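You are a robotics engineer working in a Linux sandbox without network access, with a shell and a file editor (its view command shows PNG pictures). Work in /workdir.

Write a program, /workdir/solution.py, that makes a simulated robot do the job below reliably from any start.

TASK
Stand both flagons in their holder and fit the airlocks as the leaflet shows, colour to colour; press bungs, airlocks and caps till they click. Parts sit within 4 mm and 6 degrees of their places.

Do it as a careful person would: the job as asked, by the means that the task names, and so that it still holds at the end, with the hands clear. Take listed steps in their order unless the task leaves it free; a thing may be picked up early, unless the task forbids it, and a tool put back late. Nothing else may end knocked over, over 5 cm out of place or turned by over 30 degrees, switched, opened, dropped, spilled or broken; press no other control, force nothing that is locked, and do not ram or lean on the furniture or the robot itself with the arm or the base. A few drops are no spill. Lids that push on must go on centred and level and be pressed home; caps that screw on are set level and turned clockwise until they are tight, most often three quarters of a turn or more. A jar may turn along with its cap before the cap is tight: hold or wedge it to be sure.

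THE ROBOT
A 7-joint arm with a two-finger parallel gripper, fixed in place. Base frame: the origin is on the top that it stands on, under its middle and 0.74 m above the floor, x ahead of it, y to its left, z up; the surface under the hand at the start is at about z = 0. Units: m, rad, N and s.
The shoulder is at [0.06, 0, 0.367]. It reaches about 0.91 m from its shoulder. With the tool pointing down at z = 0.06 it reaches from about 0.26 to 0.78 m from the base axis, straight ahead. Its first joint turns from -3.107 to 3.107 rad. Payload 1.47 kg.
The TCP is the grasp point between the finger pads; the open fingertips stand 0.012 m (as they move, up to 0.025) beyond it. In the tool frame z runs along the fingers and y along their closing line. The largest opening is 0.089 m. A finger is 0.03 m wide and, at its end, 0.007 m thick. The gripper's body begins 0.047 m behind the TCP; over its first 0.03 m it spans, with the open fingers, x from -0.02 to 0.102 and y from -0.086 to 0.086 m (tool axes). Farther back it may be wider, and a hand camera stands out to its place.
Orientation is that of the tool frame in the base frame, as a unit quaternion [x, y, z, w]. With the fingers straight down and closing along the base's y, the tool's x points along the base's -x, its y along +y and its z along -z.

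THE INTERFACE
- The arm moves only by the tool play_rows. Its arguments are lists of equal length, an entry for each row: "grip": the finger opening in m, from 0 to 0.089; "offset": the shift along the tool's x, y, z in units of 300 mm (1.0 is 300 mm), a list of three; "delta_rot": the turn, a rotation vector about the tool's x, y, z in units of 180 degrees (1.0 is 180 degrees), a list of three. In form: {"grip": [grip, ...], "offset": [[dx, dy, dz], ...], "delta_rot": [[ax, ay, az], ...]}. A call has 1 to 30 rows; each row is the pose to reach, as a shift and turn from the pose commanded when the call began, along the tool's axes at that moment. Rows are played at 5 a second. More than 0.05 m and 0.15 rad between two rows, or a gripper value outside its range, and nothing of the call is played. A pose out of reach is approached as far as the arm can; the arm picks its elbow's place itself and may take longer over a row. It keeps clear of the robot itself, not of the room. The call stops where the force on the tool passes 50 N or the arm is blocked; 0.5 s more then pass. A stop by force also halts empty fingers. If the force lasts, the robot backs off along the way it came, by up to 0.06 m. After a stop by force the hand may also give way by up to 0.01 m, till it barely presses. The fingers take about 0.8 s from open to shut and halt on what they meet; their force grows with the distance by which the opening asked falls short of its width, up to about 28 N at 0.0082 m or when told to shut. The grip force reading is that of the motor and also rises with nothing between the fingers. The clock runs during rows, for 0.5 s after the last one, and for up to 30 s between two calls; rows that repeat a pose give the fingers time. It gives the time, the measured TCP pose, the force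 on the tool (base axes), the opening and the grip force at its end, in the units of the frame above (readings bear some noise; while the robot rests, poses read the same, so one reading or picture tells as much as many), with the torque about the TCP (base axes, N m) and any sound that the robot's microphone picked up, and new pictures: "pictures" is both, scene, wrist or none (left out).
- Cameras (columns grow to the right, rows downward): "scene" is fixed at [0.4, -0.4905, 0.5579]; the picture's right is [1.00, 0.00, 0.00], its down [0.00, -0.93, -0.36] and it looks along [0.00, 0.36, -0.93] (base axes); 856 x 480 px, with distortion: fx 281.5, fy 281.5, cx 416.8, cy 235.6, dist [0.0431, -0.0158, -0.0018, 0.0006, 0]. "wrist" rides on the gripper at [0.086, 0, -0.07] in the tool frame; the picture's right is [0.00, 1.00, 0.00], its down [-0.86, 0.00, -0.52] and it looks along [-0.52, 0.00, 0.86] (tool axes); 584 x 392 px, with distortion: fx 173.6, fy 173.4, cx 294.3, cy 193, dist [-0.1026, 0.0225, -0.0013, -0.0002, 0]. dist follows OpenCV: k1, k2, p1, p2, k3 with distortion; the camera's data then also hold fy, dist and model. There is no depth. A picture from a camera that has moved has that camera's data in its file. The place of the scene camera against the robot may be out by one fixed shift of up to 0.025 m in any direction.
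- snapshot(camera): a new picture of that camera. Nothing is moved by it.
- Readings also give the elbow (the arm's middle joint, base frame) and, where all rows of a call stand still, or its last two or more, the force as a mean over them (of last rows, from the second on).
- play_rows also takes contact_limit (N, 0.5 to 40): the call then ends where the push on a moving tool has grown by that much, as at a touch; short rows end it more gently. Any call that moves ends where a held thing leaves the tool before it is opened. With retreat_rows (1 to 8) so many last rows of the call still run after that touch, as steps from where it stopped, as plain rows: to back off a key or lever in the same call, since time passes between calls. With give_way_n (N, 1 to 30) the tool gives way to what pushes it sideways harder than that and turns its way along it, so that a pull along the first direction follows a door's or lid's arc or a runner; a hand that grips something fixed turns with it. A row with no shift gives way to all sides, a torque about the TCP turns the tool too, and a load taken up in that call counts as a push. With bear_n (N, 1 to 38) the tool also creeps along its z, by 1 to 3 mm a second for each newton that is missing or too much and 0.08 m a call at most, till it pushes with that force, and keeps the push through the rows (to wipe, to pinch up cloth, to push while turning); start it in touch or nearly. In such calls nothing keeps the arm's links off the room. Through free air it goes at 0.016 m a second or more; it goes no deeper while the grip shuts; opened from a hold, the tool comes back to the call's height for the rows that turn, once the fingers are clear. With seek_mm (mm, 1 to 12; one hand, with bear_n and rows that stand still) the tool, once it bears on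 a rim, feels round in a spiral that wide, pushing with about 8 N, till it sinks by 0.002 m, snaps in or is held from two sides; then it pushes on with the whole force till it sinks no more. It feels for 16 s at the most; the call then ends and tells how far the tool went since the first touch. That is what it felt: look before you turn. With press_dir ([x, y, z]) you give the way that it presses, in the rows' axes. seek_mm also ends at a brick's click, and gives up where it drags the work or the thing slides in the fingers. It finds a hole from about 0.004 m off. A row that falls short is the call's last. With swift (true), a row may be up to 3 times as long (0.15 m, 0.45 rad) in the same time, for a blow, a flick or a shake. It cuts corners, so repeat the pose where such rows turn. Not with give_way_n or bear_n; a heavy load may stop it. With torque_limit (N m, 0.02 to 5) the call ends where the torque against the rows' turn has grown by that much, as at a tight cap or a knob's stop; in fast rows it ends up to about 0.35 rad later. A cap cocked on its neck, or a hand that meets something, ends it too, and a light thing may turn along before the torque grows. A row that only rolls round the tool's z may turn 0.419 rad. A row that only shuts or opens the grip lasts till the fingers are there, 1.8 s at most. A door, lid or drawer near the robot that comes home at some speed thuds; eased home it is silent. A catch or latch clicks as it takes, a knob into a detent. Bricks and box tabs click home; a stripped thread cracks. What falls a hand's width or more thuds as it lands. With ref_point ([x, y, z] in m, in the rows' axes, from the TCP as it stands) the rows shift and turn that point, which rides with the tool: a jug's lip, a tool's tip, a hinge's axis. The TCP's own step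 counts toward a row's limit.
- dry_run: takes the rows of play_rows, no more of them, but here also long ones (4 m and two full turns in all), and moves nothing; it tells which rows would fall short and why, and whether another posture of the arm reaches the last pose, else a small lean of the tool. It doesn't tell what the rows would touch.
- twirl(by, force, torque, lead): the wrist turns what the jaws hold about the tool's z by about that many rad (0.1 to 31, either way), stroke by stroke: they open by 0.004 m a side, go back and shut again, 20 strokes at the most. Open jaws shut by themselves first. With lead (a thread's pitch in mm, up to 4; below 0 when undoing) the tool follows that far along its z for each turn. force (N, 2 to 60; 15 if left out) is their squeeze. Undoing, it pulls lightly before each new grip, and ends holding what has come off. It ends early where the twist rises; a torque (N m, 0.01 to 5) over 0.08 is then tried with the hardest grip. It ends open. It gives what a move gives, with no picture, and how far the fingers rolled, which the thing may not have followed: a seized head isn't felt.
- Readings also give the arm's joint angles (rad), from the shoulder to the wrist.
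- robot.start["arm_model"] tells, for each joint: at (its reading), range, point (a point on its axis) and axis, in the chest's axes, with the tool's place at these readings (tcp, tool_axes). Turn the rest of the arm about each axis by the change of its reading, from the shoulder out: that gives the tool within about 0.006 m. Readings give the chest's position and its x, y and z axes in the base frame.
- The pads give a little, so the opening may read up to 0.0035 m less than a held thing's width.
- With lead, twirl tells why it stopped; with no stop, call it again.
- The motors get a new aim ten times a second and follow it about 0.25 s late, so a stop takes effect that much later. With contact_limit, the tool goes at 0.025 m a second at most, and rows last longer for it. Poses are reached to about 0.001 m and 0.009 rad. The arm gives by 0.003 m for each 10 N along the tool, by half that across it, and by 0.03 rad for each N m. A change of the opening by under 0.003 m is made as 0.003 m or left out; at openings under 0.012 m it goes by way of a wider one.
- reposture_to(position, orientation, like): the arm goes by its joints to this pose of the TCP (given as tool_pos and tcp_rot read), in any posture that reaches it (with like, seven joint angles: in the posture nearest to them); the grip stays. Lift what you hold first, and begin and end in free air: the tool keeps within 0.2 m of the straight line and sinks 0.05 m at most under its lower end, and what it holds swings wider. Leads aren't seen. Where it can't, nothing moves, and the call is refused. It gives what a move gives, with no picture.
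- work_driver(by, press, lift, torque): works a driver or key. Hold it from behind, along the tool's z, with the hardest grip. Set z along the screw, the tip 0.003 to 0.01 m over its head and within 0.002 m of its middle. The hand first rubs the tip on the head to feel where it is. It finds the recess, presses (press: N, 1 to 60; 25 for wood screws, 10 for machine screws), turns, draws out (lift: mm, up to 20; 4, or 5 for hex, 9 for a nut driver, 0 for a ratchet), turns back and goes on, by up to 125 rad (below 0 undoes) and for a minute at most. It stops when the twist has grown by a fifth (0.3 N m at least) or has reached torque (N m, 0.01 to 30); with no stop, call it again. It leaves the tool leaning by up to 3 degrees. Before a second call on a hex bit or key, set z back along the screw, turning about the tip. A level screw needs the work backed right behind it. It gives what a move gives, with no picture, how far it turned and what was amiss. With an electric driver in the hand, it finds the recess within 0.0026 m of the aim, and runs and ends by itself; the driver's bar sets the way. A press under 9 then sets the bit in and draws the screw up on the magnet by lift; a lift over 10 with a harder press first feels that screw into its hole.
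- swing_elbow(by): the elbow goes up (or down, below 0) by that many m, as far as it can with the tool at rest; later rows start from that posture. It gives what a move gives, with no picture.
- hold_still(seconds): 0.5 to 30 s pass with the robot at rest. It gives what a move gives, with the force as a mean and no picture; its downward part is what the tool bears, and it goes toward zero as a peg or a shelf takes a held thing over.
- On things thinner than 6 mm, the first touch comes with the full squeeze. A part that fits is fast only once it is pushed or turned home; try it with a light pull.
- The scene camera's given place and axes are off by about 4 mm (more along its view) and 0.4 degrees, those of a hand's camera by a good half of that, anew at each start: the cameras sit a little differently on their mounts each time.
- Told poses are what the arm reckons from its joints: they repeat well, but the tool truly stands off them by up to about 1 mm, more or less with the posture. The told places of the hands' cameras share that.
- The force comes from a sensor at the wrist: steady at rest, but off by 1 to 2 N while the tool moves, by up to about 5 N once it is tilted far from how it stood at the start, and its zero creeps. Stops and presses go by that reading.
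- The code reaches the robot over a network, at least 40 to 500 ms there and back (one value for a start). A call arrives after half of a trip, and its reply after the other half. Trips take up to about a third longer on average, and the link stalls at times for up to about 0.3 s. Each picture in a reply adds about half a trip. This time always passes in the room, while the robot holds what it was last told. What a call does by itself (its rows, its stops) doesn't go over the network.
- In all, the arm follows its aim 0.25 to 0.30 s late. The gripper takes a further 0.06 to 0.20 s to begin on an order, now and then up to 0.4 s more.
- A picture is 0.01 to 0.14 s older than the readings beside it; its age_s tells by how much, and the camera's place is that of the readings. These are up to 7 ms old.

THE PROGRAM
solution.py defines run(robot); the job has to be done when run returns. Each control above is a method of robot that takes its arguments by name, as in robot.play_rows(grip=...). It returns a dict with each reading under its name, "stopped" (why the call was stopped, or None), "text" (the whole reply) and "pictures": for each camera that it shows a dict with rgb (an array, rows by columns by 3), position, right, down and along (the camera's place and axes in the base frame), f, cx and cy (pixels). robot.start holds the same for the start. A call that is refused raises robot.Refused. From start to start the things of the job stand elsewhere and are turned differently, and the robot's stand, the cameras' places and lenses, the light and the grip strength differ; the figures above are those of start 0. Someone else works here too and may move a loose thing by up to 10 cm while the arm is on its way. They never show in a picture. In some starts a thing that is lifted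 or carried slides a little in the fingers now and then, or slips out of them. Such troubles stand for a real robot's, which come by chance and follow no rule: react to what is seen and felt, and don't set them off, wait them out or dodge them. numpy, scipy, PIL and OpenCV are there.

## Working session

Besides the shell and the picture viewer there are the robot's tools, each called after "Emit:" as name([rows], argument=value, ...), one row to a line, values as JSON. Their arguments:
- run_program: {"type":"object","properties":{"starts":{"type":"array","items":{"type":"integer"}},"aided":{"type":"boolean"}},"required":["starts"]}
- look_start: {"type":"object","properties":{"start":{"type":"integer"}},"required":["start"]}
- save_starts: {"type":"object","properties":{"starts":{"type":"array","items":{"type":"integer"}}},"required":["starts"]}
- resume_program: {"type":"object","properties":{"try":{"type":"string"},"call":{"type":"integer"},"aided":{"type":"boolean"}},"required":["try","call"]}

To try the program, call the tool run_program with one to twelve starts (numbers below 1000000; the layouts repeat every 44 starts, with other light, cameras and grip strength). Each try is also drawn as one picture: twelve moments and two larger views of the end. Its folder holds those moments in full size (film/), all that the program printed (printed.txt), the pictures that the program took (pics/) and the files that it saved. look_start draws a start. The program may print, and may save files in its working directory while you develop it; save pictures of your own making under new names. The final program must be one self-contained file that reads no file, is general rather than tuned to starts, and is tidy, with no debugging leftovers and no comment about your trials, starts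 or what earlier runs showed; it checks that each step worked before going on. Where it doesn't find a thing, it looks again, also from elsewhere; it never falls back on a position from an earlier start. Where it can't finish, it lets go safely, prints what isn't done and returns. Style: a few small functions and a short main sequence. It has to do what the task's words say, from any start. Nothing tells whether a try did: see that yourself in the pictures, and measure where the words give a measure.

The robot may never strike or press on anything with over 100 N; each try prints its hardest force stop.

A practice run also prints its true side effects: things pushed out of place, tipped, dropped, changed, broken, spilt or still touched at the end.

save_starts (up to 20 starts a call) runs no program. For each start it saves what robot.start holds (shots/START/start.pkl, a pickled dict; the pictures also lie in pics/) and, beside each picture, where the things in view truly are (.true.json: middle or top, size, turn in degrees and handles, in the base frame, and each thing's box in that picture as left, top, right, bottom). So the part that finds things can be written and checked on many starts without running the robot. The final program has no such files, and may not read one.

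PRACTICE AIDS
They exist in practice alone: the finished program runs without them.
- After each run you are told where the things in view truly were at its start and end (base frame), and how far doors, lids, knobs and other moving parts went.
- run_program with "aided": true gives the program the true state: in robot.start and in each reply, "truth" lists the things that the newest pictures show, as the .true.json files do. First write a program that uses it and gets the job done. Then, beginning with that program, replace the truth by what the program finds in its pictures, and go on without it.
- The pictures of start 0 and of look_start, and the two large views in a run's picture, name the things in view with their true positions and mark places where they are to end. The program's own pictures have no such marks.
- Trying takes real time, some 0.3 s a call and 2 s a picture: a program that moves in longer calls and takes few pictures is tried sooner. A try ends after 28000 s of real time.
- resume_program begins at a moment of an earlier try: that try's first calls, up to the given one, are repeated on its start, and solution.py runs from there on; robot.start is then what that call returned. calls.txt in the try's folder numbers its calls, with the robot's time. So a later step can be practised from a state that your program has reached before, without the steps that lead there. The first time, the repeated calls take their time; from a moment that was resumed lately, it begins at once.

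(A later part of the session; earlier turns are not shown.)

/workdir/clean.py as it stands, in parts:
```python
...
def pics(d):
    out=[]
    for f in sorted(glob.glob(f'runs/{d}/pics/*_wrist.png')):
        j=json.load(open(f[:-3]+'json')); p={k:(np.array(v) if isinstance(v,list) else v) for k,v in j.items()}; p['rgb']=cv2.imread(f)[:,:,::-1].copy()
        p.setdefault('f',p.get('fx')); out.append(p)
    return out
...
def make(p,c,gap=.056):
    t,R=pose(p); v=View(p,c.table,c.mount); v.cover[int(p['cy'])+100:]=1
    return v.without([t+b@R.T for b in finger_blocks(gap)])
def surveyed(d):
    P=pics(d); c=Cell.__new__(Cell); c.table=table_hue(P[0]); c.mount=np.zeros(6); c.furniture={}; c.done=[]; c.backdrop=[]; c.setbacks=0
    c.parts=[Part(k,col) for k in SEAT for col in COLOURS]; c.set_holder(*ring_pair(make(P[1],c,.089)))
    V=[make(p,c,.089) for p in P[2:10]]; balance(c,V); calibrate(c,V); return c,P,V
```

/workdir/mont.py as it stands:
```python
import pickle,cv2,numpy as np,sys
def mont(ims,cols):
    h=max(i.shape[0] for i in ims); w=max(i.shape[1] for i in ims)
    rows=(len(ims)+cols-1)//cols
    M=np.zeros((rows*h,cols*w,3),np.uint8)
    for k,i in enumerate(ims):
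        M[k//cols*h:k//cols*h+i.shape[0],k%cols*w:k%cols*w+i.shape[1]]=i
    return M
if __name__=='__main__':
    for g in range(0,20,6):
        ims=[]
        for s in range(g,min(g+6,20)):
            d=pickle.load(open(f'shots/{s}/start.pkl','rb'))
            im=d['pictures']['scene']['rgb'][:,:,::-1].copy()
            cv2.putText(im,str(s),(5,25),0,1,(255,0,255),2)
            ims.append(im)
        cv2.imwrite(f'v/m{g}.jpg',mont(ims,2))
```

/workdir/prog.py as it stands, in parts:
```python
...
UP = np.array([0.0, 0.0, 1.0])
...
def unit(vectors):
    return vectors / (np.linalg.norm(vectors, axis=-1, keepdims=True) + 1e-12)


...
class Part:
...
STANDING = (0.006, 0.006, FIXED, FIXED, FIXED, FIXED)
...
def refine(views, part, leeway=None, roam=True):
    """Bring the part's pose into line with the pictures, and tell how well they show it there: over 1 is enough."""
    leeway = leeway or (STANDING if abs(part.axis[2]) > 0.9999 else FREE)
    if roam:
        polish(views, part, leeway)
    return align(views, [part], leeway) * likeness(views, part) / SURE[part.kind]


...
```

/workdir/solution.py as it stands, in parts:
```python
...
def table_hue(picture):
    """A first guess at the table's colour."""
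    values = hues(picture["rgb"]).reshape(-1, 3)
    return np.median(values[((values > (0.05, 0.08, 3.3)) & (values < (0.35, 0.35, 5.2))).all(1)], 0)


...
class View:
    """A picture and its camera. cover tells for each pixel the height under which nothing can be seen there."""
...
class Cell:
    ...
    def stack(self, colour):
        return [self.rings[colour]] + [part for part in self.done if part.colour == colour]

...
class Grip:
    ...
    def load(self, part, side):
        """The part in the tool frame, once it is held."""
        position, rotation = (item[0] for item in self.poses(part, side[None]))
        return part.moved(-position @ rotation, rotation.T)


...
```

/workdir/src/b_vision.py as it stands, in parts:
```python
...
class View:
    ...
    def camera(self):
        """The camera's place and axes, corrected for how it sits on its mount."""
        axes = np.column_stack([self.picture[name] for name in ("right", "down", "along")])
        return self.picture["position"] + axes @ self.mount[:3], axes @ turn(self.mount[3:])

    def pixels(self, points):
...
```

Emit:
run_program(starts=[881961,412132,998464,858534,520254,697259,88270,267066,924434,804940,861912,637854], aided=false)

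```text
start 881961: the program ran to its end; ended at 725 s after 373 calls; force stops 0; side effects: none; picture: runs/053_start881961/film.png
truly, at the start (base frame, m): flower brew flagon middle [0.812, 0.235, 0.068], turned -6.0 degrees; airlock bell middle [0.449, 0.418, 0.016], turned -76.0 degrees; root brew flagon middle [0.258, 0.235, 0.068], turned 116.0 degrees; airlock bell middle [0.73, 0.398, 0.016], turned 75.0 degrees; yellow bung middle [0.357, 0.274, 0.014], turned 149.0 degrees; yellow airlock middle [0.82, 0.156, 0.017], turned 169.0 degrees; yellow airlock cap middle [0.442, 0.081, 0.006], turned 134.0 degrees; red bung middle [0.721, 0.085, 0.014], turned 154.0 degrees; red airlock middle [0.449, 0.343, 0.016], turned 55.0 degrees; red airlock cap middle [0.541, 0.091, 0.006], turned 37.0 degrees
truly, at the end (base frame, m): flower brew flagon middle [0.479, 0.242, 0.08], turned 24.0 degrees; airlock bell middle [0.479, 0.242, 0.196], turned -66.0 degrees; root brew flagon middle [0.602, 0.243, 0.08], turned 109.0 degrees; airlock bell middle [0.602, 0.241, 0.196], turned 18.0 degrees; yellow bung middle [0.479, 0.242, 0.147], turned 119.0 degrees; yellow airlock middle [0.479, 0.242, 0.177], turned 105.0 degrees; yellow airlock cap middle [0.479, 0.242, 0.212], turned 179.0 degrees; red bung middle [0.602, 0.243, 0.147], turned 172.0 degrees; red airlock middle [0.602, 0.243, 0.177], turned 14.0 degrees; red airlock cap middle [0.602, 0.243, 0.212], turned 74.0 degrees; airlock block middle [0.54, 0.367, 0.017], turned 0.0 degrees; airlock leaflet middle [0.569, 0.58, 0.133], turned -2.0 degrees
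Both flagons stand in the holder with their airlocks fitted.

start 412132: the program ran to its end; ended at 646 s after 320 calls; force stops 0; side effects: none; picture: runs/053_start412132/film.png
truly, at the start (base frame, m): flower brew flagon middle [0.269, -0.319, 0.068], turned -49.0 degrees; airlock bell middle [0.276, -0.412, 0.016], turned 137.0 degrees; root brew flagon middle [0.158, -0.664, 0.068], turned -102.0 degrees; airlock bell middle [0.036, -0.195, 0.016], turned 119.0 degrees; yellow bung middle [0.225, -0.547, 0.014], turned 77.0 degrees; yellow airlock middle [-0.059, -0.672, 0.017], turned -155.0 degrees; yellow airlock cap middle [0.184, -0.477, 0.006], turned 130.0 degrees; red bung middle [0.31, -0.149, 0.014], turned 75.0 degrees; red airlock middle [0.012, -0.533, 0.017], turned -24.0 degrees; red airlock cap middle [0.07, -0.655, 0.006], turned -95.0 degrees; airlock leaflet middle [-0.216, -0.4, 0.133], turned 94.0 degrees; airlock block middle [-0.017, -0.41, 0.017], turned 90.0 degrees
truly, at the end (base frame, m): flower brew flagon middle [0.108, -0.472, 0.08], turned -49.0 degrees; airlock bell middle [0.108, -0.471, 0.196], turned 108.0 degrees; root brew flagon middle [0.108, -0.349, 0.08], turned -177.0 degrees; yellow bung middle [0.108, -0.472, 0.147], turned 38.0 degrees; yellow airlock middle [0.108, -0.472, 0.177], turned 174.0 degrees; yellow airlock cap middle [0.108, -0.472, 0.212], turned 130.0 degrees; red bung middle [0.108, -0.349, 0.147], turned 75.0 degrees; red airlock middle [0.108, -0.349, 0.177], turned 26.0 degrees; red airlock cap middle [0.108, -0.349, 0.212], turned -25.0 degrees; airlock block middle [-0.017, -0.41, 0.017], turned 90.0 degrees; airlock leaflet middle [-0.216, -0.4, 0.133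], turned 94.0 degrees
Both flagons stand in the holder with their airlocks fitted.

start 998464: the program ran to its end; ended at 603 s after 313 calls; force stops 0; side effects: none; picture: runs/053_start998464/film.png
truly, at the start (base frame, m): flower brew flagon middle [0.424, -0.054, 0.068], turned -162.0 degrees; airlock bell middle [0.734, 0.325, 0.016], turned 51.0 degrees; root brew flagon middle [0.689, 0.157, 0.068], turned -86.0 degrees; airlock bell middle [0.297, 0.226, 0.016], turned -90.0 degrees; yellow bung middle [0.566, 0.326, 0.014], turned 104.0 degrees; yellow airlock middle [0.438, 0.27, 0.017], turned -151.0 degrees; yellow airlock cap middle [0.638, 0.362, 0.006], turned 4.0 degrees; red bung middle [0.202, 0.096, 0.014], turned 80.0 degrees; red airlock middle [0.351, 0.09, 0.016], turned -136.0 degrees; red airlock cap middle [0.359, 0.248, 0.006], turned 64.0 degrees
truly, at the end (base frame, m): flower brew flagon middle [0.541, 0.199, 0.08], turned -102.0 degrees; airlock bell middle [0.454, 0.109, 0.196], turned 92.0 degrees; root brew flagon middle [0.453, 0.109, 0.08], turned -146.0 degrees; airlock bell middle [0.539, 0.198, 0.196], turned -161.0 degrees; yellow bung middle [0.541, 0.199, 0.147], turned 75.0 degrees; yellow airlock middle [0.541, 0.199, 0.177], turned 119.0 degrees; yellow airlock cap middle [0.541, 0.199, 0.212], turned -48.0 degrees; red bung middle [0.453, 0.109, 0.147], turned 3.0 degrees; red airlock middle [0.453, 0.109, 0.177], turned 165.0 degrees; red airlock cap middle [0.453, 0.109, 0.212], turned 72.0 degrees; airlock block middle [0.585, 0.066, 0.017], turned -135.0 degrees; airlock leaflet middle [0.728, -0.079, 0.133], turned -137.0 degrees
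Both flagons stand in the holder with their airlocks fitted.

start 858534: the program ran to its end; ended at 618 s after 327 calls; force stops 0; side effects: none; picture: runs/053_start858534/film.png
truly, at the start (base frame, m): flower brew flagon middle [0.257, -0.181, 0.068], turned 157.0 degrees; airlock bell middle [0.294, -0.607, 0.016], turned -6.0 degrees; root brew flagon middle [0.187, -0.693, 0.068], turned -71.0 degrees; airlock bell middle [0.143, -0.385, 0.016], turned 64.0 degrees; yellow bung middle [0.099, -0.7, 0.014], turned -6.0 degrees; yellow airlock middle [0.155, -0.213, 0.017], turned -90.0 degrees; yellow airlock cap middle [0.02, -0.408, 0.006], turned 10.0 degrees; red bung middle [0.097, -0.23, 0.014], turned 100.0 degrees; red airlock middle [0.334, -0.427, 0.017], turned 149.0 degrees; red airlock cap middle [0.172, -0.581, 0.006], turned -175.0 degrees
truly, at the end (base frame, m): flower brew flagon middle [0.208, -0.473, 0.08], turned 82.0 degrees; root brew flagon middle [0.209, -0.348, 0.08], turned -3.0 degrees; yellow bung middle [0.208, -0.473, 0.147], turned -45.0 degrees; yellow airlock middle [0.208, -0.473, 0.177], turned -49.0 degrees; yellow airlock cap middle [0.208, -0.473, 0.212], turned 11.0 degrees; red bung middle [0.209, -0.348, 0.147], turned 82.0 degrees; red airlock middle [0.209, -0.348, 0.177], turned 178.0 degrees; red airlock cap middle [0.209, -0.348, 0.212], turned -145.0 degrees; airlock block middle [0.083, -0.41, 0.017], turned 90.0 degrees; airlock leaflet middle [-0.129, -0.404, 0.133], turned 91.0 degrees
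Both flagons stand in the holder with their airlocks fitted.

start 520254: the program ran to its end; ended at 673 s after 329 calls; force stops 0; side effects: none; picture: runs/053_start520254/film.png
truly, at the start (base frame, m): flower brew flagon middle [0.378, -0.043, 0.068], turned -41.0 degrees; airlock bell middle [0.468, -0.143, 0.016], turned 129.0 degrees; root brew flagon middle [0.346, -0.423, 0.068], turned 155.0 degrees; airlock bell middle [0.202, -0.02, 0.016], turned 105.0 degrees; yellow bung middle [0.585, -0.282, 0.014], turned -161.0 degrees; yellow airlock middle [0.471, -0.251, 0.017], turned 125.0 degrees; yellow airlock cap middle [0.403, -0.332, 0.006], turned 55.0 degrees; red bung middle [0.309, 0.062, 0.014], turned 35.0 degrees; red airlock middle [0.372, -0.222, 0.033], turned 93.0 degrees; red airlock cap middle [0.162, -0.279, 0.006], turned 41.0 degrees; airlock block middle [0.242, -0.267, 0.017], turned 135.0 degrees; leaf blotter middle [0.569, -0.48, 0.016], turned -135.0 degrees
truly, at the end (base frame, m): flower brew flagon middle [0.375, -0.222, 0.08], turned -63.0 degrees; airlock bell middle [0.375, -0.221, 0.196], turned 92.0 degrees; root brew flagon middle [0.287, -0.135, 0.08], turned 133.0 degrees; airlock bell middle [0.285, -0.134, 0.196], turned 99.0 degrees; yellow bung middle [0.375, -0.222, 0.147], turned 153.0 degrees; yellow airlock middle [0.375, -0.222, 0.177], turned 75.0 degrees; yellow airlock cap middle [0.375, -0.222, 0.212], turned 92.0 degrees; red bung middle [0.287, -0.135, 0.147], turned 20.0 degrees; red airlock middle [0.287, -0.135, 0.177], turned -121.0 degrees; red airlock cap middle [0.287, -0.135, 0.212], turned -18.0 degrees; airlock block middle [0.242, -0.267, 0.017], turned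 135.0 degrees; airlock leaflet middle [0.109, -0.438, 0.133], turned 135.0 degrees
Both flagons stand in the holder with their airlocks fitted.

start 697259: the program ran to its end; ended at 821 s after 392 calls; force stops 0; side effects: none; picture: runs/053_start697259/film.png
truly, at the start (base frame, m): flower brew flagon middle [0.742, 0.143, 0.068], turned 179.0 degrees; airlock bell middle [0.302, 0.265, 0.016], turned -174.0 degrees; root brew flagon middle [0.465, 0.119, 0.068], turned 58.0 degrees; airlock bell middle [0.481, 0.305, 0.016], turned -62.0 degrees; yellow bung middle [0.337, 0.132, 0.014], turned 58.0 degrees; yellow airlock middle [0.326, 0.411, 0.017], turned 177.0 degrees; yellow airlock cap middle [0.374, 0.303, 0.006], turned 26.0 degrees; red bung middle [0.56, 0.102, 0.014], turned 177.0 degrees; red airlock middle [0.67, 0.42, 0.017], turned 35.0 degrees; red airlock cap middle [0.761, 0.261, 0.006], turned 36.0 degrees; airlock block middle [0.54, 0.367, 0.017], turned 0.0 degrees; leaf blotter middle [0.158, 0.287, 0.016], turned 90.0 degrees
truly, at the end (base frame, m): flower brew flagon middle [0.477, 0.242, 0.08], turned 164.0 degrees; airlock bell middle [0.602, 0.242, 0.196], turned -151.0 degrees; root brew flagon middle [0.602, 0.242, 0.08], turned 119.0 degrees; airlock bell middle [0.476, 0.241, 0.196], turned -14.0 degrees; yellow bung middle [0.477, 0.242, 0.147], turned 95.0 degrees; yellow airlock middle [0.477, 0.242, 0.177], turned 152.0 degrees; yellow airlock cap middle [0.477, 0.242, 0.212], turned -19.0 degrees; red bung middle [0.602, 0.242, 0.147], turned -147.0 degrees; red airlock middle [0.602, 0.242, 0.177], turned 116.0 degrees; red airlock cap middle [0.602, 0.242, 0.212], turned 85.0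 degrees; airlock block middle [0.54, 0.367, 0.017], turned 0.0 degrees; airlock leaflet middle [0.549, 0.57, 0.133], turned 0.0 degrees
Setback: the red flagon is not where it was.
Setback: the arm was stopped on its way (the held thing left the tool; the commanded pose is now the measured one).
Both flagons stand in the holder with their airlocks fitted.

start 88270: the program ran to its end; ended at 654 s after 328 calls; force stops 0; side effects: none; picture: runs/053_start88270/film.png
truly, at the start (base frame, m): flower brew flagon middle [0.257, -0.181, 0.068], turned 157.0 degrees; airlock bell middle [0.294, -0.607, 0.016], turned -6.0 degrees; root brew flagon middle [0.187, -0.693, 0.068], turned -71.0 degrees; airlock bell middle [0.143, -0.385, 0.016], turned 64.0 degrees; yellow bung middle [0.099, -0.7, 0.014], turned -6.0 degrees; yellow airlock middle [0.155, -0.213, 0.017], turned -90.0 degrees; yellow airlock cap middle [0.02, -0.408, 0.006], turned 10.0 degrees; red bung middle [0.097, -0.23, 0.014], turned 100.0 degrees; red airlock middle [0.334, -0.427, 0.017], turned 149.0 degrees; red airlock cap middle [0.172, -0.581, 0.006], turned -175.0 degrees; airlock leaflet middle [-0.129, -0.404, 0.133], turned 91.0 degrees; airlock block middle [0.083, -0.41, 0.017], turned 90.0 degrees
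truly, at the end (base frame, m): flower brew flagon middle [0.208, -0.471, 0.08], turned 79.0 degrees; airlock bell middle [0.211, -0.348, 0.196], turned -23.0 degrees; root brew flagon middle [0.208, -0.348, 0.08], turned -4.0 degrees; yellow bung middle [0.208, -0.471, 0.147], turned 2.0 degrees; yellow airlock middle [0.208, -0.471, 0.177], turned -50.0 degrees; yellow airlock cap middle [0.208, -0.471, 0.212], turned 10.0 degrees; red bung middle [0.208, -0.348, 0.147], turned 84.0 degrees; red airlock middle [0.208, -0.348, 0.177], turned -180.0 degrees; red airlock cap middle [0.208, -0.348, 0.212], turned -135.0 degrees; airlock block middle [0.083, -0.41, 0.017], turned 90.0 degrees; airlock leaflet middle [-0.129, -0.404, 0.133], turned 91.0 degrees
Both flagons stand in the holder with their airlocks fitted.

start 267066: the program ran to its end; ended at 978 s after 447 calls; force stops 0; side effects: none; picture: runs/053_start267066/film.png
truly, at the start (base frame, m): flower brew flagon middle [0.231, -0.194, 0.068], turned -57.0 degrees; airlock bell middle [0.538, -0.079, 0.016], turned 67.0 degrees; root brew flagon middle [0.663, -0.299, 0.068], turned -124.0 degrees; airlock bell middle [0.402, -0.013, 0.016], turned -94.0 degrees; yellow bung middle [0.491, -0.445, 0.014], turned 133.0 degrees; yellow airlock middle [0.316, -0.131, 0.017], turned 142.0 degrees; yellow airlock cap middle [0.633, -0.449, 0.006], turned -118.0 degrees; red bung middle [0.288, 0.004, 0.014], turned 88.0 degrees; red airlock middle [0.49, -0.277, 0.049], turned -10.0 degrees; red airlock cap middle [0.474, -0.115, 0.006], turned 150.0 degrees; airlock block middle [0.349, -0.302, 0.017], turned 135.0 degrees
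truly, at the end (base frame, m): flower brew flagon middle [0.48, -0.258, 0.08], turned -61.0 degrees; airlock bell middle [0.48, -0.259, 0.196], turned 31.0 degrees; root brew flagon middle [0.392, -0.17, 0.08], turned -169.0 degrees; airlock bell middle [0.394, -0.169, 0.196], turned -74.0 degrees; yellow bung middle [0.48, -0.258, 0.147], turned 119.0 degrees; yellow airlock middle [0.48, -0.258, 0.177], turned 59.0 degrees; yellow airlock cap middle [0.48, -0.258, 0.212], turned -65.0 degrees; red bung middle [0.392, -0.17, 0.147], turned 90.0 degrees; red airlock middle [0.392, -0.17, 0.177], turned -34.0 degrees; red airlock cap middle [0.392, -0.17, 0.212], turned 91.0 degrees; airlock block middle [0.349, -0.302, 0.017], turned 135.0 degrees; airlock leaflet middle [0.296, -0.52, 0.133], turned 136.0 degrees
Setback: the red cap is not where it was.
Both flagons stand in the holder with their airlocks fitted.

start 924434: the program ran to its end; ended at 632 s after 323 calls; force stops 0; side effects: none; picture: runs/053_start924434/film.png
truly, at the start (base frame, m): flower brew flagon middle [0.057, -0.268, 0.068], turned 134.0 degrees; airlock bell middle [0.295, -0.58, 0.016], turned -56.0 degrees; root brew flagon middle [0.458, -0.41, 0.068], turned 126.0 degrees; airlock bell middle [0.185, -0.243, 0.016], turned -87.0 degrees; yellow bung middle [0.404, -0.52, 0.014], turned 177.0 degrees; yellow airlock middle [0.083, -0.411, 0.017], turned -2.0 degrees; yellow airlock cap middle [0.333, -0.369, 0.006], turned -17.0 degrees; red bung middle [0.278, -0.33, 0.014], turned 115.0 degrees; red airlock middle [0.22, -0.617, 0.017], turned 80.0 degrees; red airlock cap middle [0.009, -0.415, 0.006], turned 134.0 degrees; airlock block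 middle [0.132, -0.484, 0.017], turned 128.0 degrees; airlock leaflet middle [0.041, -0.688, 0.133], turned 141.0 degrees
truly, at the end (base frame, m): flower brew flagon middle [0.27, -0.47, 0.08], turned -166.0 degrees; airlock bell middle [0.181, -0.383, 0.196], turned -70.0 degrees; root brew flagon middle [0.181, -0.382, 0.08], turned 82.0 degrees; yellow bung middle [0.27, -0.47, 0.147], turned 140.0 degrees; yellow airlock middle [0.27, -0.47, 0.177], turned 15.0 degrees; yellow airlock cap middle [0.27, -0.47, 0.212], turned -60.0 degrees; red bung middle [0.181, -0.382, 0.147], turned 120.0 degrees; red airlock middle [0.181, -0.382, 0.177], turned 16.0 degrees; red airlock cap middle [0.181, -0.382, 0.212], turned 134.0 degrees; airlock block middle [0.132, -0.484, 0.017], turned 128.0 degrees; airlock leaflet middle [0.041, -0.688, 0.133], turned 141.0 degrees
Both flagons stand in the holder with their airlocks fitted.

start 804940: the program ran to its end; ended at 801 s after 393 calls; force stops 0; side effects: none; picture: runs/053_start804940/film.png
truly, at the start (base frame, m): flower brew flagon middle [0.245, -0.2, 0.068], turned 127.0 degrees; airlock bell middle [0.278, -0.67, 0.016], turned -180.0 degrees; root brew flagon middle [0.049, -0.68, 0.068], turned 42.0 degrees; airlock bell middle [0.007, -0.442, 0.016], turned -48.0 degrees; yellow bung middle [0.371, -0.564, 0.014], turned -90.0 degrees; yellow airlock middle [0.378, -0.522, 0.017], turned -41.0 degrees; yellow airlock cap middle [0.17, -0.721, 0.006], turned -27.0 degrees; red bung middle [0.363, -0.258, 0.014], turned -125.0 degrees; red airlock middle [0.131, -0.587, 0.017], turned 169.0 degrees; red airlock cap middle [0.028, -0.585, 0.006], turned 21.0 degrees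; airlock leaflet middle [-0.131, -0.418, 0.133], turned 91.0 degrees; airlock block middle [0.083, -0.46, 0.017], turned 90.0 degrees
truly, at the end (base frame, m): flower brew flagon middle [0.209, -0.523, 0.08], turned 36.0 degrees; root brew flagon middle [0.208, -0.398, 0.08], turned 5.0 degrees; airlock bell middle [0.206, -0.399, 0.196], turned 78.0 degrees; yellow bung middle [0.209, -0.523, 0.147], turned -121.0 degrees; yellow airlock middle [0.209, -0.523, 0.177], turned -80.0 degrees; yellow airlock cap middle [0.209, -0.523, 0.212], turned 30.0 degrees; red bung middle [0.208, -0.398, 0.147], turned -138.0 degrees; red airlock middle [0.208, -0.398, 0.177], turned 46.0 degrees; red airlock cap middle [0.208, -0.398, 0.212], turned 11.0 degrees; airlock block middle [0.083, -0.46, 0.017], turned 90.0 degrees; airlock leaflet middle [-0.131, -0.418, 0.133], turned 91.0 degrees
Setback: the red cap did not go in.
Both flagons stand in the holder with their airlocks fitted.

start 861912: the program ran to its end; ended at 958 s after 415 calls; force stops 0; side effects: none; picture: runs/053_start861912/film.png
truly, at the start (base frame, m): flower brew flagon middle [0.28, 0.226, 0.068], turned -105.0 degrees; airlock bell middle [0.166, 0.599, 0.016], turned -129.0 degrees; root brew flagon middle [0.076, 0.603, 0.068], turned -159.0 degrees; airlock bell middle [0.417, 0.326, 0.016], turned -75.0 degrees; yellow bung middle [0.156, 0.507, 0.014], turned -2.0 degrees; yellow airlock middle [0.426, 0.497, 0.017], turned -100.0 degrees; yellow airlock cap middle [0.285, 0.615, 0.006], turned 160.0 degrees; red bung middle [0.153, 0.238, 0.014], turned -132.0 degrees; red airlock middle [0.354, 0.425, 0.017], turned 171.0 degrees; red airlock cap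 middle [0.144, 0.355, 0.006], turned -135.0 degrees
truly, at the end (base frame, m): flower brew flagon middle [0.241, 0.521, 0.08], turned -105.0 degrees; root brew flagon middle [0.243, 0.399, 0.08], turned 141.0 degrees; airlock bell middle [0.245, 0.399, 0.196], turned -40.0 degrees; yellow bung middle [0.241, 0.521, 0.147], turned -2.0 degrees; yellow airlock middle [0.241, 0.521, 0.177], turned -28.0 degrees; yellow airlock cap middle [0.241, 0.521, 0.212], turned 78.0 degrees; red bung middle [0.243, 0.399, 0.147], turned -168.0 degrees; red airlock middle [0.243, 0.399, 0.177], turned -179.0 degrees; red airlock cap middle [0.243, 0.399, 0.212], turned -143.0 degrees; airlock block middle [0.37, 0.523, 0.017], turned -78.0 degrees; airlock leaflet middle [0.579, 0.432, 0.133], turned -89.0 degrees
Setback: the yellow bell is not where it was.
Both flagons stand in the holder with their airlocks fitted.

start 637854: the program ran to its end; ended at 802 s after 377 calls; force stops 0; side effects: none; picture: runs/053_start637854/film.png
truly, at the start (base frame, m): flower brew flagon middle [0.231, -0.194, 0.068], turned -57.0 degrees; airlock bell middle [0.538, -0.079, 0.016], turned 67.0 degrees; root brew flagon middle [0.664, -0.299, 0.068], turned -124.0 degrees; airlock bell middle [0.402, -0.013, 0.016], turned -94.0 degrees; yellow bung middle [0.491, -0.445, 0.014], turned 133.0 degrees; yellow airlock middle [0.316, -0.131, 0.017], turned 142.0 degrees; yellow airlock cap middle [0.633, -0.449, 0.006], turned -118.0 degrees; red bung middle [0.288, 0.004, 0.014], turned 88.0 degrees; red airlock middle [0.49, -0.276, 0.049], turned -10.0 degrees; red airlock cap middle [0.474, -0.115, 0.006], turned 150.0 degrees; airlock block middle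 [0.349, -0.302, 0.017], turned 135.0 degrees; airlock leaflet middle [0.296, -0.52, 0.133], turned 136.0 degrees
truly, at the end (base frame, m): flower brew flagon middle [0.48, -0.259, 0.08], turned -87.0 degrees; airlock bell middle [0.48, -0.26, 0.196], turned 70.0 degrees; root brew flagon middle [0.393, -0.171, 0.08], turned 159.0 degrees; airlock bell middle [0.391, -0.169, 0.196], turned -145.0 degrees; yellow bung middle [0.48, -0.259, 0.147], turned 124.0 degrees; yellow airlock middle [0.48, -0.259, 0.177], turned 35.0 degrees; yellow airlock cap middle [0.48, -0.259, 0.212], turned -152.0 degrees; red bung middle [0.393, -0.171, 0.147], turned 100.0 degrees; red airlock middle [0.393, -0.171, 0.177], turned 6.0 degrees; red airlock cap middle [0.393, -0.171, 0.212], turned 112.0 degrees; airlock block middle [0.349, -0.302, 0.017], turned 135.0 degrees; airlock leaflet middle [0.296, -0.52, 0.133], turned 136.0 degrees
Both flagons stand in the holder with their airlocks fitted.
```

```bash
cd /workdir; cat t28.py; for s in 412132 858534 88270 924434 804940 861912 697259 267066; do echo $s $(ls runs/053_start$s/pics | wc -l); done; ls runs/053_start858534 runs/053_start858534/film; ls runs/053_start858534/pics | tail -12; cat clean.py | head -40
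```

```text
import sys,glob,json,cv2,numpy as np
from mont import mont
d=sys.argv[1]; F=sorted(glob.glob(f'runs/{d}/pics/*_wrist.png'))
if len(sys.argv)==2:
    for i,f in enumerate(F):
        j=json.load(open(f[:-3]+'json')); print(i,f.split('/')[-1][:3],np.round(j['position'],2).tolist(),end=' | ')
else:
    ims=[]
    for i in map(int,sys.argv[2:]):
        im=cv2.imread(F[i])[:320]; cv2.putText(im,str(i),(5,20),0,.6,(255,0,255),2); ims.append(im)
    cv2.imwrite('v/a.jpg',mont(ims,3),[cv2.IMWRITE_JPEG_QUALITY,88])
412132 114
858534 114
88270 116
924434 114
804940 142
861912 156
697259 150
267066 166
runs/053_start858534:
calls.txt
film
film.png
pics
printed.txt
solution.py

runs/053_start858534/film:
00_0s.png
01_26s.png
02_83s.png
03_111s.png
04_144s.png
05_183s.png
06_217s.png
07_269s.png
08_334s.png
09_416s.png
10_516s.png
11_618s.png
331_wrist.json
331_wrist.png
336_wrist.json
336_wrist.png
338_wrist.json
338_wrist.png
346_wrist.json
346_wrist.png
353_wrist.json
353_wrist.png
368_wrist.json
368_wrist.png
"rebuild views from the pictures of a clean run"
from logs import *
import json
def pics(d):
    out=[]
    for f in sorted(glob.glob(f'runs/{d}/pics/*_wrist.png')):
        j=json.load(open(f[:-3]+'json')); p={k:(np.array(v) if isinstance(v,list) else v) for k,v in j.items()}; p['rgb']=cv2.imread(f)[:,:,::-1].copy()
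        p.setdefault('f',p.get('fx')); out.append(p)
    return out
def pose(p):
    A=np.column_stack([p['right'],p['down'],p['along']]); T=np.column_stack([[0,1,0],[-.856,0,-.517],[-.517,0,.856]]); R=A@np.linalg.inv(T)
    return p['position']-R@CAMERA,R
def make(p,c,gap=.056):
    t,R=pose(p); v=View(p,c.table,c.mount); v.cover[int(p['cy'])+100:]=1
    return v.without([t+b@R.T for b in finger_blocks(gap)])
def surveyed(d):
    P=pics(d); c=Cell.__new__(Cell); c.table=table_hue(P[0]); c.mount=np.zeros(6); c.furniture={}; c.done=[]; c.backdrop=[]; c.setbacks=0
    c.parts=[Part(k,col) for k in SEAT for col in COLOURS]; c.set_holder(*ring_pair(make(P[1],c,.089)))
    V=[make(p,c,.089) for p in P[2:10]]; balance(c,V); calibrate(c,V); return c,P,V
```

View /workdir/runs/053_start858534/film.png

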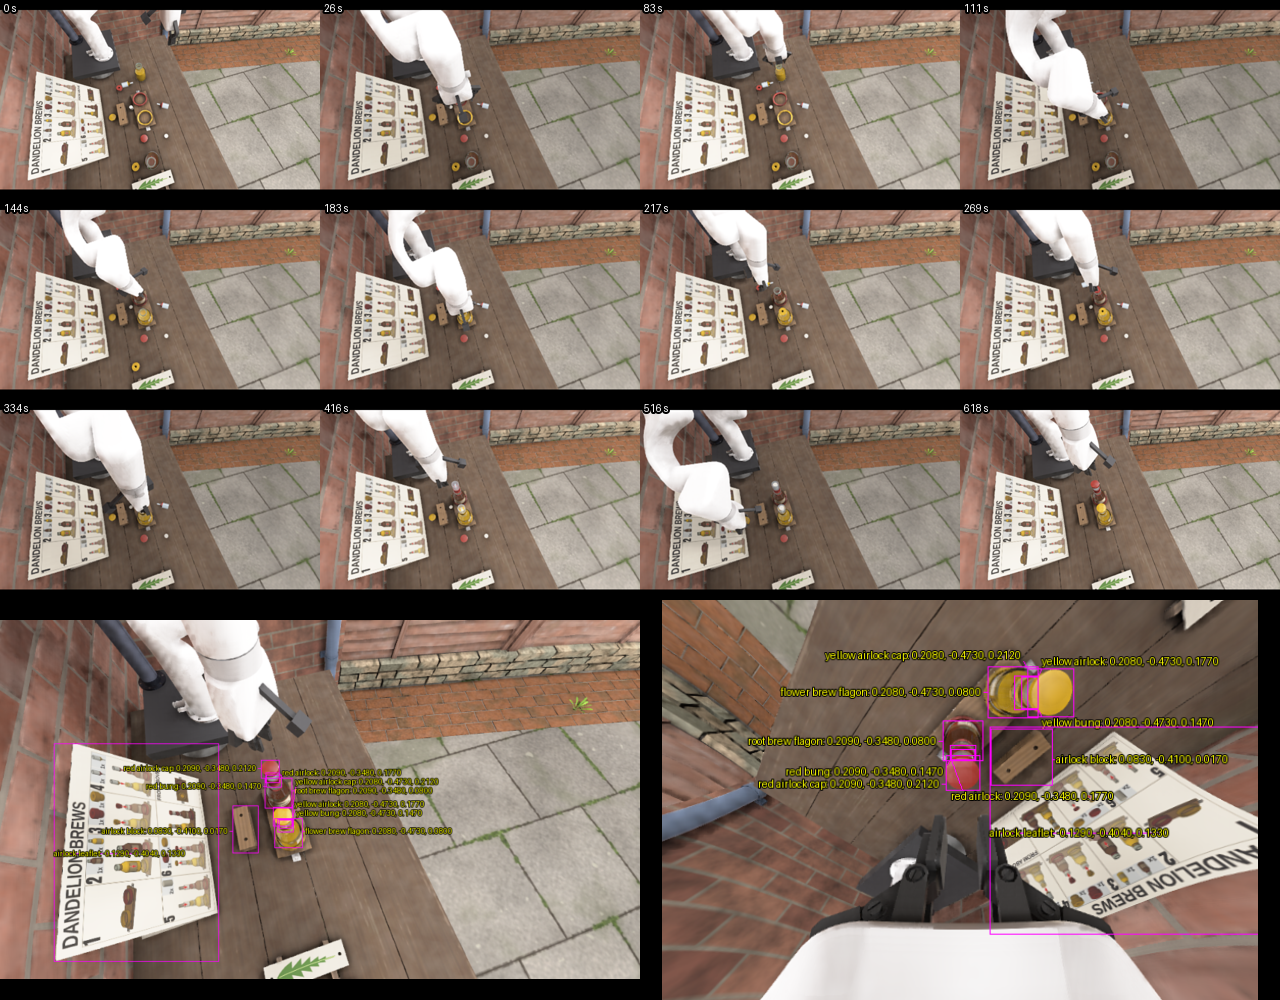

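```bash
cd /workdir && sed -n '/^def shows_seated/,/^def /p' src/f_find.py | head -16; sed -n '/^class View/,/^def /p' src/b_vision.py | head -40; cat > t48.py <<'E'
"bells that the end list hides: crops and measured offsets from the program's own pictures"
from clean import *
from mont import mont
END={412132:[(.108,-.472),(.108,-.349)],858534:[(.208,-.473),(.209,-.348)],88270:[(.208,-.471),(.208,-.348)],
     924434:[(.27,-.47),(.181,-.382)],804940:[(.209,-.523),(.208,-.398)],861912:[(.241,.521),(.243,.399)]}
ims=[]
for s,ends in END.items():
    c,P,V=surveyed(f'053_start{s}')
    for col,xy in zip(('yellow','red'),ends):
        rows=[]
        for i in range(len(P)//2,len(P)):
            v=make(P[i],c,.04); b=Part('bell',col,np.r_[xy,.180],UP.copy()); d=v.camera()[0]-b.top
            if np.linalg.norm(d)>.26 or unit(d)[2]<.5: continue
            sc=refine([v],b,STANDING,False); rows.append((sc,i,np.linalg.norm(b.foot[:2]-xy)*1e3,v))
        rows.sort(key=lambda r:-r[0]); print(s,col,[(r[1],round(r[0],2),round(r[2],1)) for r in rows[:3]],flush=True)
        sc,i,off,v=rows[0]; u=v.pixels(np.r_[xy,.205][None])[0].astype(int)
        im=cv2.copyMakeBorder(P[i]['rgb'][:,:,::-1],50,50,50,50,0)[u[1]+5:u[1]+95,u[0]+5:u[0]+95]
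        im=cv2.resize(im,(270,270),interpolation=cv2.INTER_CUBIC); cv2.putText(im,f'{s} {col} #{i}',(4,16),0,.5,(255,0,255),1); ims.append(im)
cv2.imwrite('v/a.jpg',mont(ims,4),[cv2.IMWRITE_JPEG_QUALITY,88])
E
python3 t48.py
```

```text
def shows_seated(cell, part, views):
    """Tell if the pictures show the part on its seat, and note just where."""
    seen = replace(cell.seat(part), kind="neck" if part.kind == "flagon" else part.kind)
    if part.kind == "bell":
        view = steepest(views, seen)
        cup_rim = np.median(lightness(view, seen, 0.034, 0.0155))
        shows = np.percentile(lightness(view, seen, seen.length, (0.0035, 0.0065)), 20) > cup_rim - 0.03
    else:
        shows = align(views, [seen], STANDING) > 0.25
    part.foot, part.axis = seen.foot, UP
    return shows and cell.seated(part)


def best_guess(part, views, guesses):
class View:
    """A picture and its camera. cover tells for each pixel the height under which nothing can be seen there."""

    def __init__(self, picture, table, mount):
        self.picture, self.mount = picture, mount
        self.rgb, self.maps = picture["rgb"].astype(np.float32), material_maps(picture["rgb"], table)
        self.cover = np.pad(np.full(np.subtract(self.rgb.shape[:2], 8), -1.0), 4, constant_values=1)

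    def camera(self):
        """The camera's place and axes, corrected for how it sits on its mount."""
        axes = np.column_stack([self.picture[name] for name in ("right", "down", "along")])
        return self.picture["position"] + axes @ self.mount[:3], axes @ turn(self.mount[3:])

    def pixels(self, points):
        (eye, axes), lens = self.camera(), self.picture
        x, y, z = np.moveaxis((points - eye) @ axes, -1, 0)
        z = np.maximum(z, 0.4 * np.hypot(x, y) + 1e-6)
        x, y = x / z, y / z
        (k1, k2, p1, p2, k3), r = lens["dist"], x * x + y * y
        gain = 1 + r * (k1 + r * (k2 + r * k3))
        return np.stack([lens["cx"] + lens["f"] * (x * gain + 2 * p1 * x * y + p2 * (r + 2 * x * x)),
                         lens["cy"] + lens["fy"] * (y * gain + 2 * p2 * x * y + p1 * (r + 2 * y * y))], -1)

    def without(self, blocks, under=1):
        """The same view with whatever these blocks of points cover left out, up to this height."""
        view, cover, (eye, axes) = copy(self), np.full_like(self.cover, -1), self.camera()
        for block in blocks:
            if len(ahead := block[(block - eye) @ axes[:, 2] > 0]):
                hull = cv2.convexHull(self.pixels(ahead).round().astype(np.int32))
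                cv2.fillConvexPoly(cover, hull, under)
                cv2.polylines(cover, [hull], True, under, 5)
        view.cover = np.maximum(self.cover, cover)
        return view

    def read(self, material, points):
        """How much the material shows at these points, and whether they are in sight."""
        height, width = self.cover.shape
        u, v = np.moveaxis(np.clip(self.pixels(points) + 0.5, 0, (width - 1, height - 1)).astype(int), -1, 0)
        return self.maps[material][v, u], points[..., 2] > self.cover[v, u]

412132 yellow [(41, np.float64(0.75), np.float64(5.3)), (40, np.float64(0.74), np.float64(5.4)), (31, np.float64(0.72), np.float64(6.1))]
412132 red [(41, np.float64(0.92), np.float64(5.4)), (40, np.float64(0.8), np.float64(5.6)), (37, np.float64(0.65), np.float64(6.8))]
858534 yellow [(32, np.float64(0.76), np.float64(4.3)), (31, np.float64(0.73), np.float64(4.4)), (35, np.float64(0.64), np.float64(5.9))]
858534 red [(44, np.float64(0.68), np.float64(5.6)), (45, np.float64(0.63), np.float64(5.8)), (37, np.float64(0.63), np.float64(5.5))]Traceback (most recent call last):
  File "/workdir/t48.py", line 8, in <module>
    c,P,V=surveyed(f'053_start{s}')
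          ~~~~~~~~^^^^^^^^^^^^^^^^^
  File "/workdir/clean.py", line 18, in surveyed
    c.parts=[Part(k,col) for k in SEAT for col in COLOURS]; c.set_holder(*ring_pair(make(P[1],c,.089)))
                                                            ~~~~~~~~~~~~^^^^^^^^^^^^^^^^^^^^^^^^^^^^^^^
TypeError: prog.Cell.set_holder() argument after * must be an iterable, not NoneType
```

```bash
cd /workdir && sed -n 20,34p solution.py | cut -c1-160; cat > t48.py <<'E'
"bells that the end list hides: the program's own pictures, rectified onto the plane of the bell's top"
from clean import *
from mont import mont
import pickle
END={412132:[(.108,-.472),(.108,-.349)],858534:[(.208,-.473),(.209,-.348)],88270:[(.208,-.471),(.208,-.348)],
     924434:[(.27,-.47),(.181,-.382)],804940:[(.209,-.523),(.208,-.398)],861912:[(.241,.521),(.243,.399)]}
g=np.linspace(-.024,.024,193); X,Y=np.meshgrid(g,-g); ims=[]; keep={}
for s,ends in END.items():
    P=pics(f'053_start{s}'); table=table_hue(P[0])
    for col,xy in zip(('yellow','red'),ends):
        rows=[]
        for i in range(len(P)//2,len(P)):
            d=P[i]['position']-np.r_[xy,.212]
            if np.linalg.norm(d)>.3 or unit(d)[2]<.5: continue
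            v=View(P[i],table,np.zeros(6)); px=v.pixels(np.stack([X+xy[0],Y+xy[1],0*X+.213],-1)).astype(np.float32)
            im=cv2.remap(P[i]['rgb'][:,:,::-1].copy(),px,None,cv2.INTER_CUBIC); mid=im[np.hypot(X,Y)<.007].min(1)
            rows.append((np.percentile(mid,20),i,im,np.linalg.norm(d),unit(d)[2]))
        rows.sort(key=lambda r:-r[0]); rows=sorted(rows[:3],key=lambda r:r[1]); keep[s,col]=rows
        for _,i,im,dist,st in rows:
            im=im.copy(); cv2.putText(im,f'{s} {col[0]} #{i}',(3,13),0,.45,(255,0,255),1); ims.append(im)
cv2.imwrite('v/a.jpg',mont(ims,6),[cv2.IMWRITE_JPEG_QUALITY,88]); pickle.dump(keep,open('v/t48.pkl','wb'))
E
python3 t48.py
```

```text
# Every part is round. A band is: from height, to height, outer radius at those two, inner radius (mm), material.
BANDS = {
    "ring": [(0, 18.5, 45, 45, 37.5, "tint")],
    "tower": [(0, 110, 44, 44, 0, "clear"), (110, 215, 30, 30, 0, "clear")],
    "flagon": [(0, 85, 36, 36, 33, "clear"), (85, 105, 36, 19.5, 15.5, "clear"), (4, 78, 31.5, 31.5, 0, "brew"),
               (110, 120, 20.1, 20.1, 15.5, "tint"), (120, 135, 19.5, 19.5, 15.5, "glass")],
    "bung": [(0, 14, 13.2, 13.2, 5, "tint"), (14, 27, 18.6, 18.6, 5, "tint"), (1, 26, 5, 5, 0, "dark")],
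    "airlock": [(0, 20, 4.5, 4.5, 0, "white"), (20, 31, 7, 7, 0, "tinge"), (31, 36, 17, 17, 0, "tinge"),
                (36, 74, 17, 17, 14, "white")],
    "bell": [(0, 28, 11, 11, 9, "white"), (28, 30.2, 11, 11, 0, "white")],
    "cap": [(0, 8, 20.6, 20.6, 17.5, "tint"), (8, 11, 20.6, 20.6, 0, "tint")],
}
BANDS["neck"] = BANDS["flagon"][3:]
# A point on each part's axis that shows one material from every side: its height (mm) and that material.
HEART = {"ring": (16, "tint"), "flagon": (45, "brew"), "bung": (20, "tint"), "airlock": (55, "white"),
```

View /workdir/v/a.jpg

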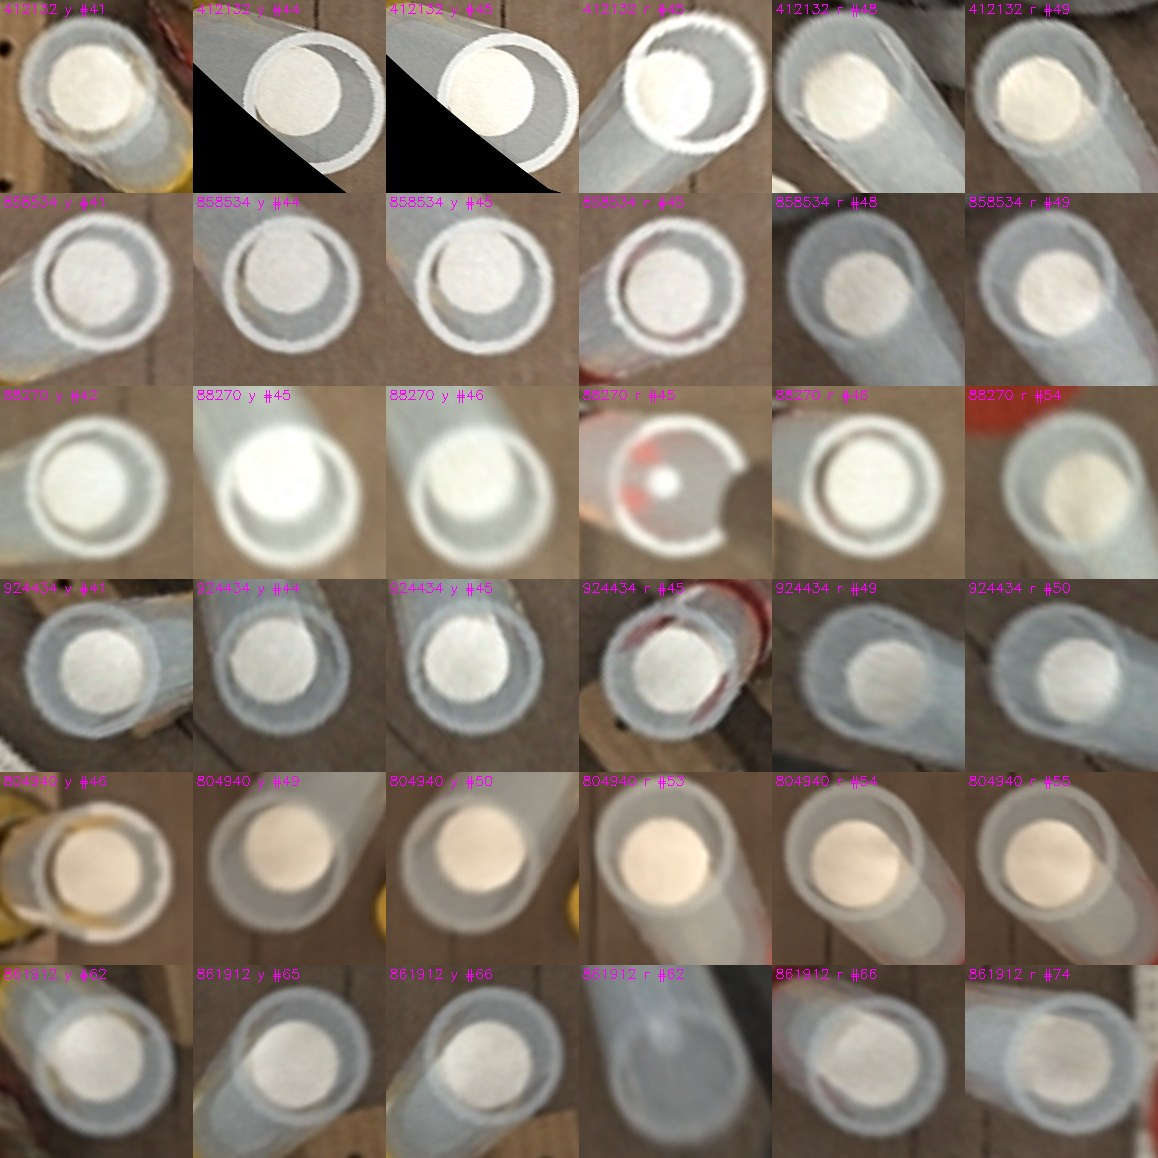

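```bash
cd /workdir && cat > t49.py <<'E'
from clean import *
import pickle
keep=pickle.load(open('v/t48.pkl','rb'))
END={412132:[(.108,-.472),(.108,-.349)],858534:[(.208,-.473),(.209,-.348)],88270:[(.208,-.471),(.208,-.348)],
     924434:[(.27,-.47),(.181,-.382)],804940:[(.209,-.523),(.208,-.398)],861912:[(.241,.521),(.243,.399)]}
TRUE={(412132,'yellow'):(0,1),(88270,'red'):(3,0),(924434,'red'):(0,-1),(804940,'red'):(-2,-1),(861912,'red'):(2,0)}
g=np.arange(-6,6.01,.2)*1e-3; C=np.stack(np.meshgrid(g,g),-1).reshape(-1,2); a=np.arange(72)*np.pi/36; U=np.c_[np.cos(a),np.sin(a)]
def ring(v,im,xy,z,r):
    p=xy+C[:,None]+r*U; px=v.pixels(np.concatenate([p,np.full(p.shape[:2]+(1,),z)],-1)).astype(np.float32)
    return cv2.remap(im,px,None,cv2.INTER_CUBIC)
for s,ends in END.items():
    P=pics(f'053_start{s}'); table=table_hue(P[0])
    for col,xy in zip(('yellow','red'),ends):
        out=[]
        for _,i,_,dist,st in keep[s,col]:
            if (s,col,i) in ((88270,'red',45),(861912,'red',62),(412132,'yellow',44),(412132,'yellow',45)): continue
            v=View(P[i],table,np.zeros(6)); im=P[i]['rgb'].astype(np.float32).mean(2); R=lambda z,r:ring(v,im,np.array(xy),z,r)
            rim=C[np.clip(R(.214,.016)-R(.214,.018),-30,30).mean(1).argmax()]
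            top=C[np.clip(R(.2102,.0095)-R(.2102,.0115),-30,30).mean(1).argmax()]
            out.append((top-rim)*1e3)
        m=np.median(out,0); print(s,col,'offset %.1f mm'%np.linalg.norm(m),np.round(m,1),'each',[round(float(np.linalg.norm(o)),1) for o in out],'true at end',TRUE.get((s,col),'hidden'))
E
python3 t49.py; for s in 697259 804940 267066 861912; do echo == $s; cat runs/053_start$s/printed.txt; done; grep -c . runs/053_start804940/calls.txt; grep -il "thud" runs/053_*/calls.txt runs/053_*/printed.txt; cmp solution.py runs/053_start858534/solution.py && echo same
```

```text
412132 yellow offset 1.4 mm [-0.8  1.2] each [1.4] true at end (0, 1)
412132 red offset 1.7 mm [-1.4  1. ] each [4.2, 1.3, 1.7] true at end hidden
858534 yellow offset 2.6 mm [1.6 2. ] each [2.3, 2.7, 2.4] true at end hidden
858534 red offset 1.2 mm [ 1.  -0.6] each [0.4, 1.3, 1.3] true at end hidden
88270 yellow offset 2.0 mm [0.2 2. ] each [1.7, 2.0, 2.4] true at end hidden
88270 red offset 2.1 mm [2.1 0.3] each [2.0, 2.2] true at end (3, 0)
924434 yellow offset 1.3 mm [-0.8 -1. ] each [1.8, 1.0, 1.0] true at end hidden
924434 red offset 1.3 mm [ 0.8 -1. ] each [0.4, 1.4, 1.6] true at end (0, -1)
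804940 yellow offset 0.6 mm [0.4 0.4] each [0.4, 0.9, 0.4] true at end hidden
804940 red offset 2.3 mm [-2.2 -0.8] each [2.4, 2.2, 2.3] true at end (-2, -1)
861912 yellow offset 0.6 mm [0.2 0.6] each [0.6, 0.8, 0.4] true at end hidden
861912 red offset 2.2 mm [ 2.1 -0.5] each [1.8, 2.5] true at end (2, 0)
== 697259
Setback: the red flagon is not where it was.
Setback: the arm was stopped on its way (the held thing left the tool; the commanded pose is now the measured one).
Both flagons stand in the holder with their airlocks fitted.
== 804940
Setback: the red cap did not go in.
Both flagons stand in the holder with their airlocks fitted.
== 267066
Setback: the red cap is not where it was.
Both flagons stand in the holder with their airlocks fitted.
== 861912
Setback: the yellow bell is not where it was.
Both flagons stand in the holder with their airlocks fitted.
393
same
```

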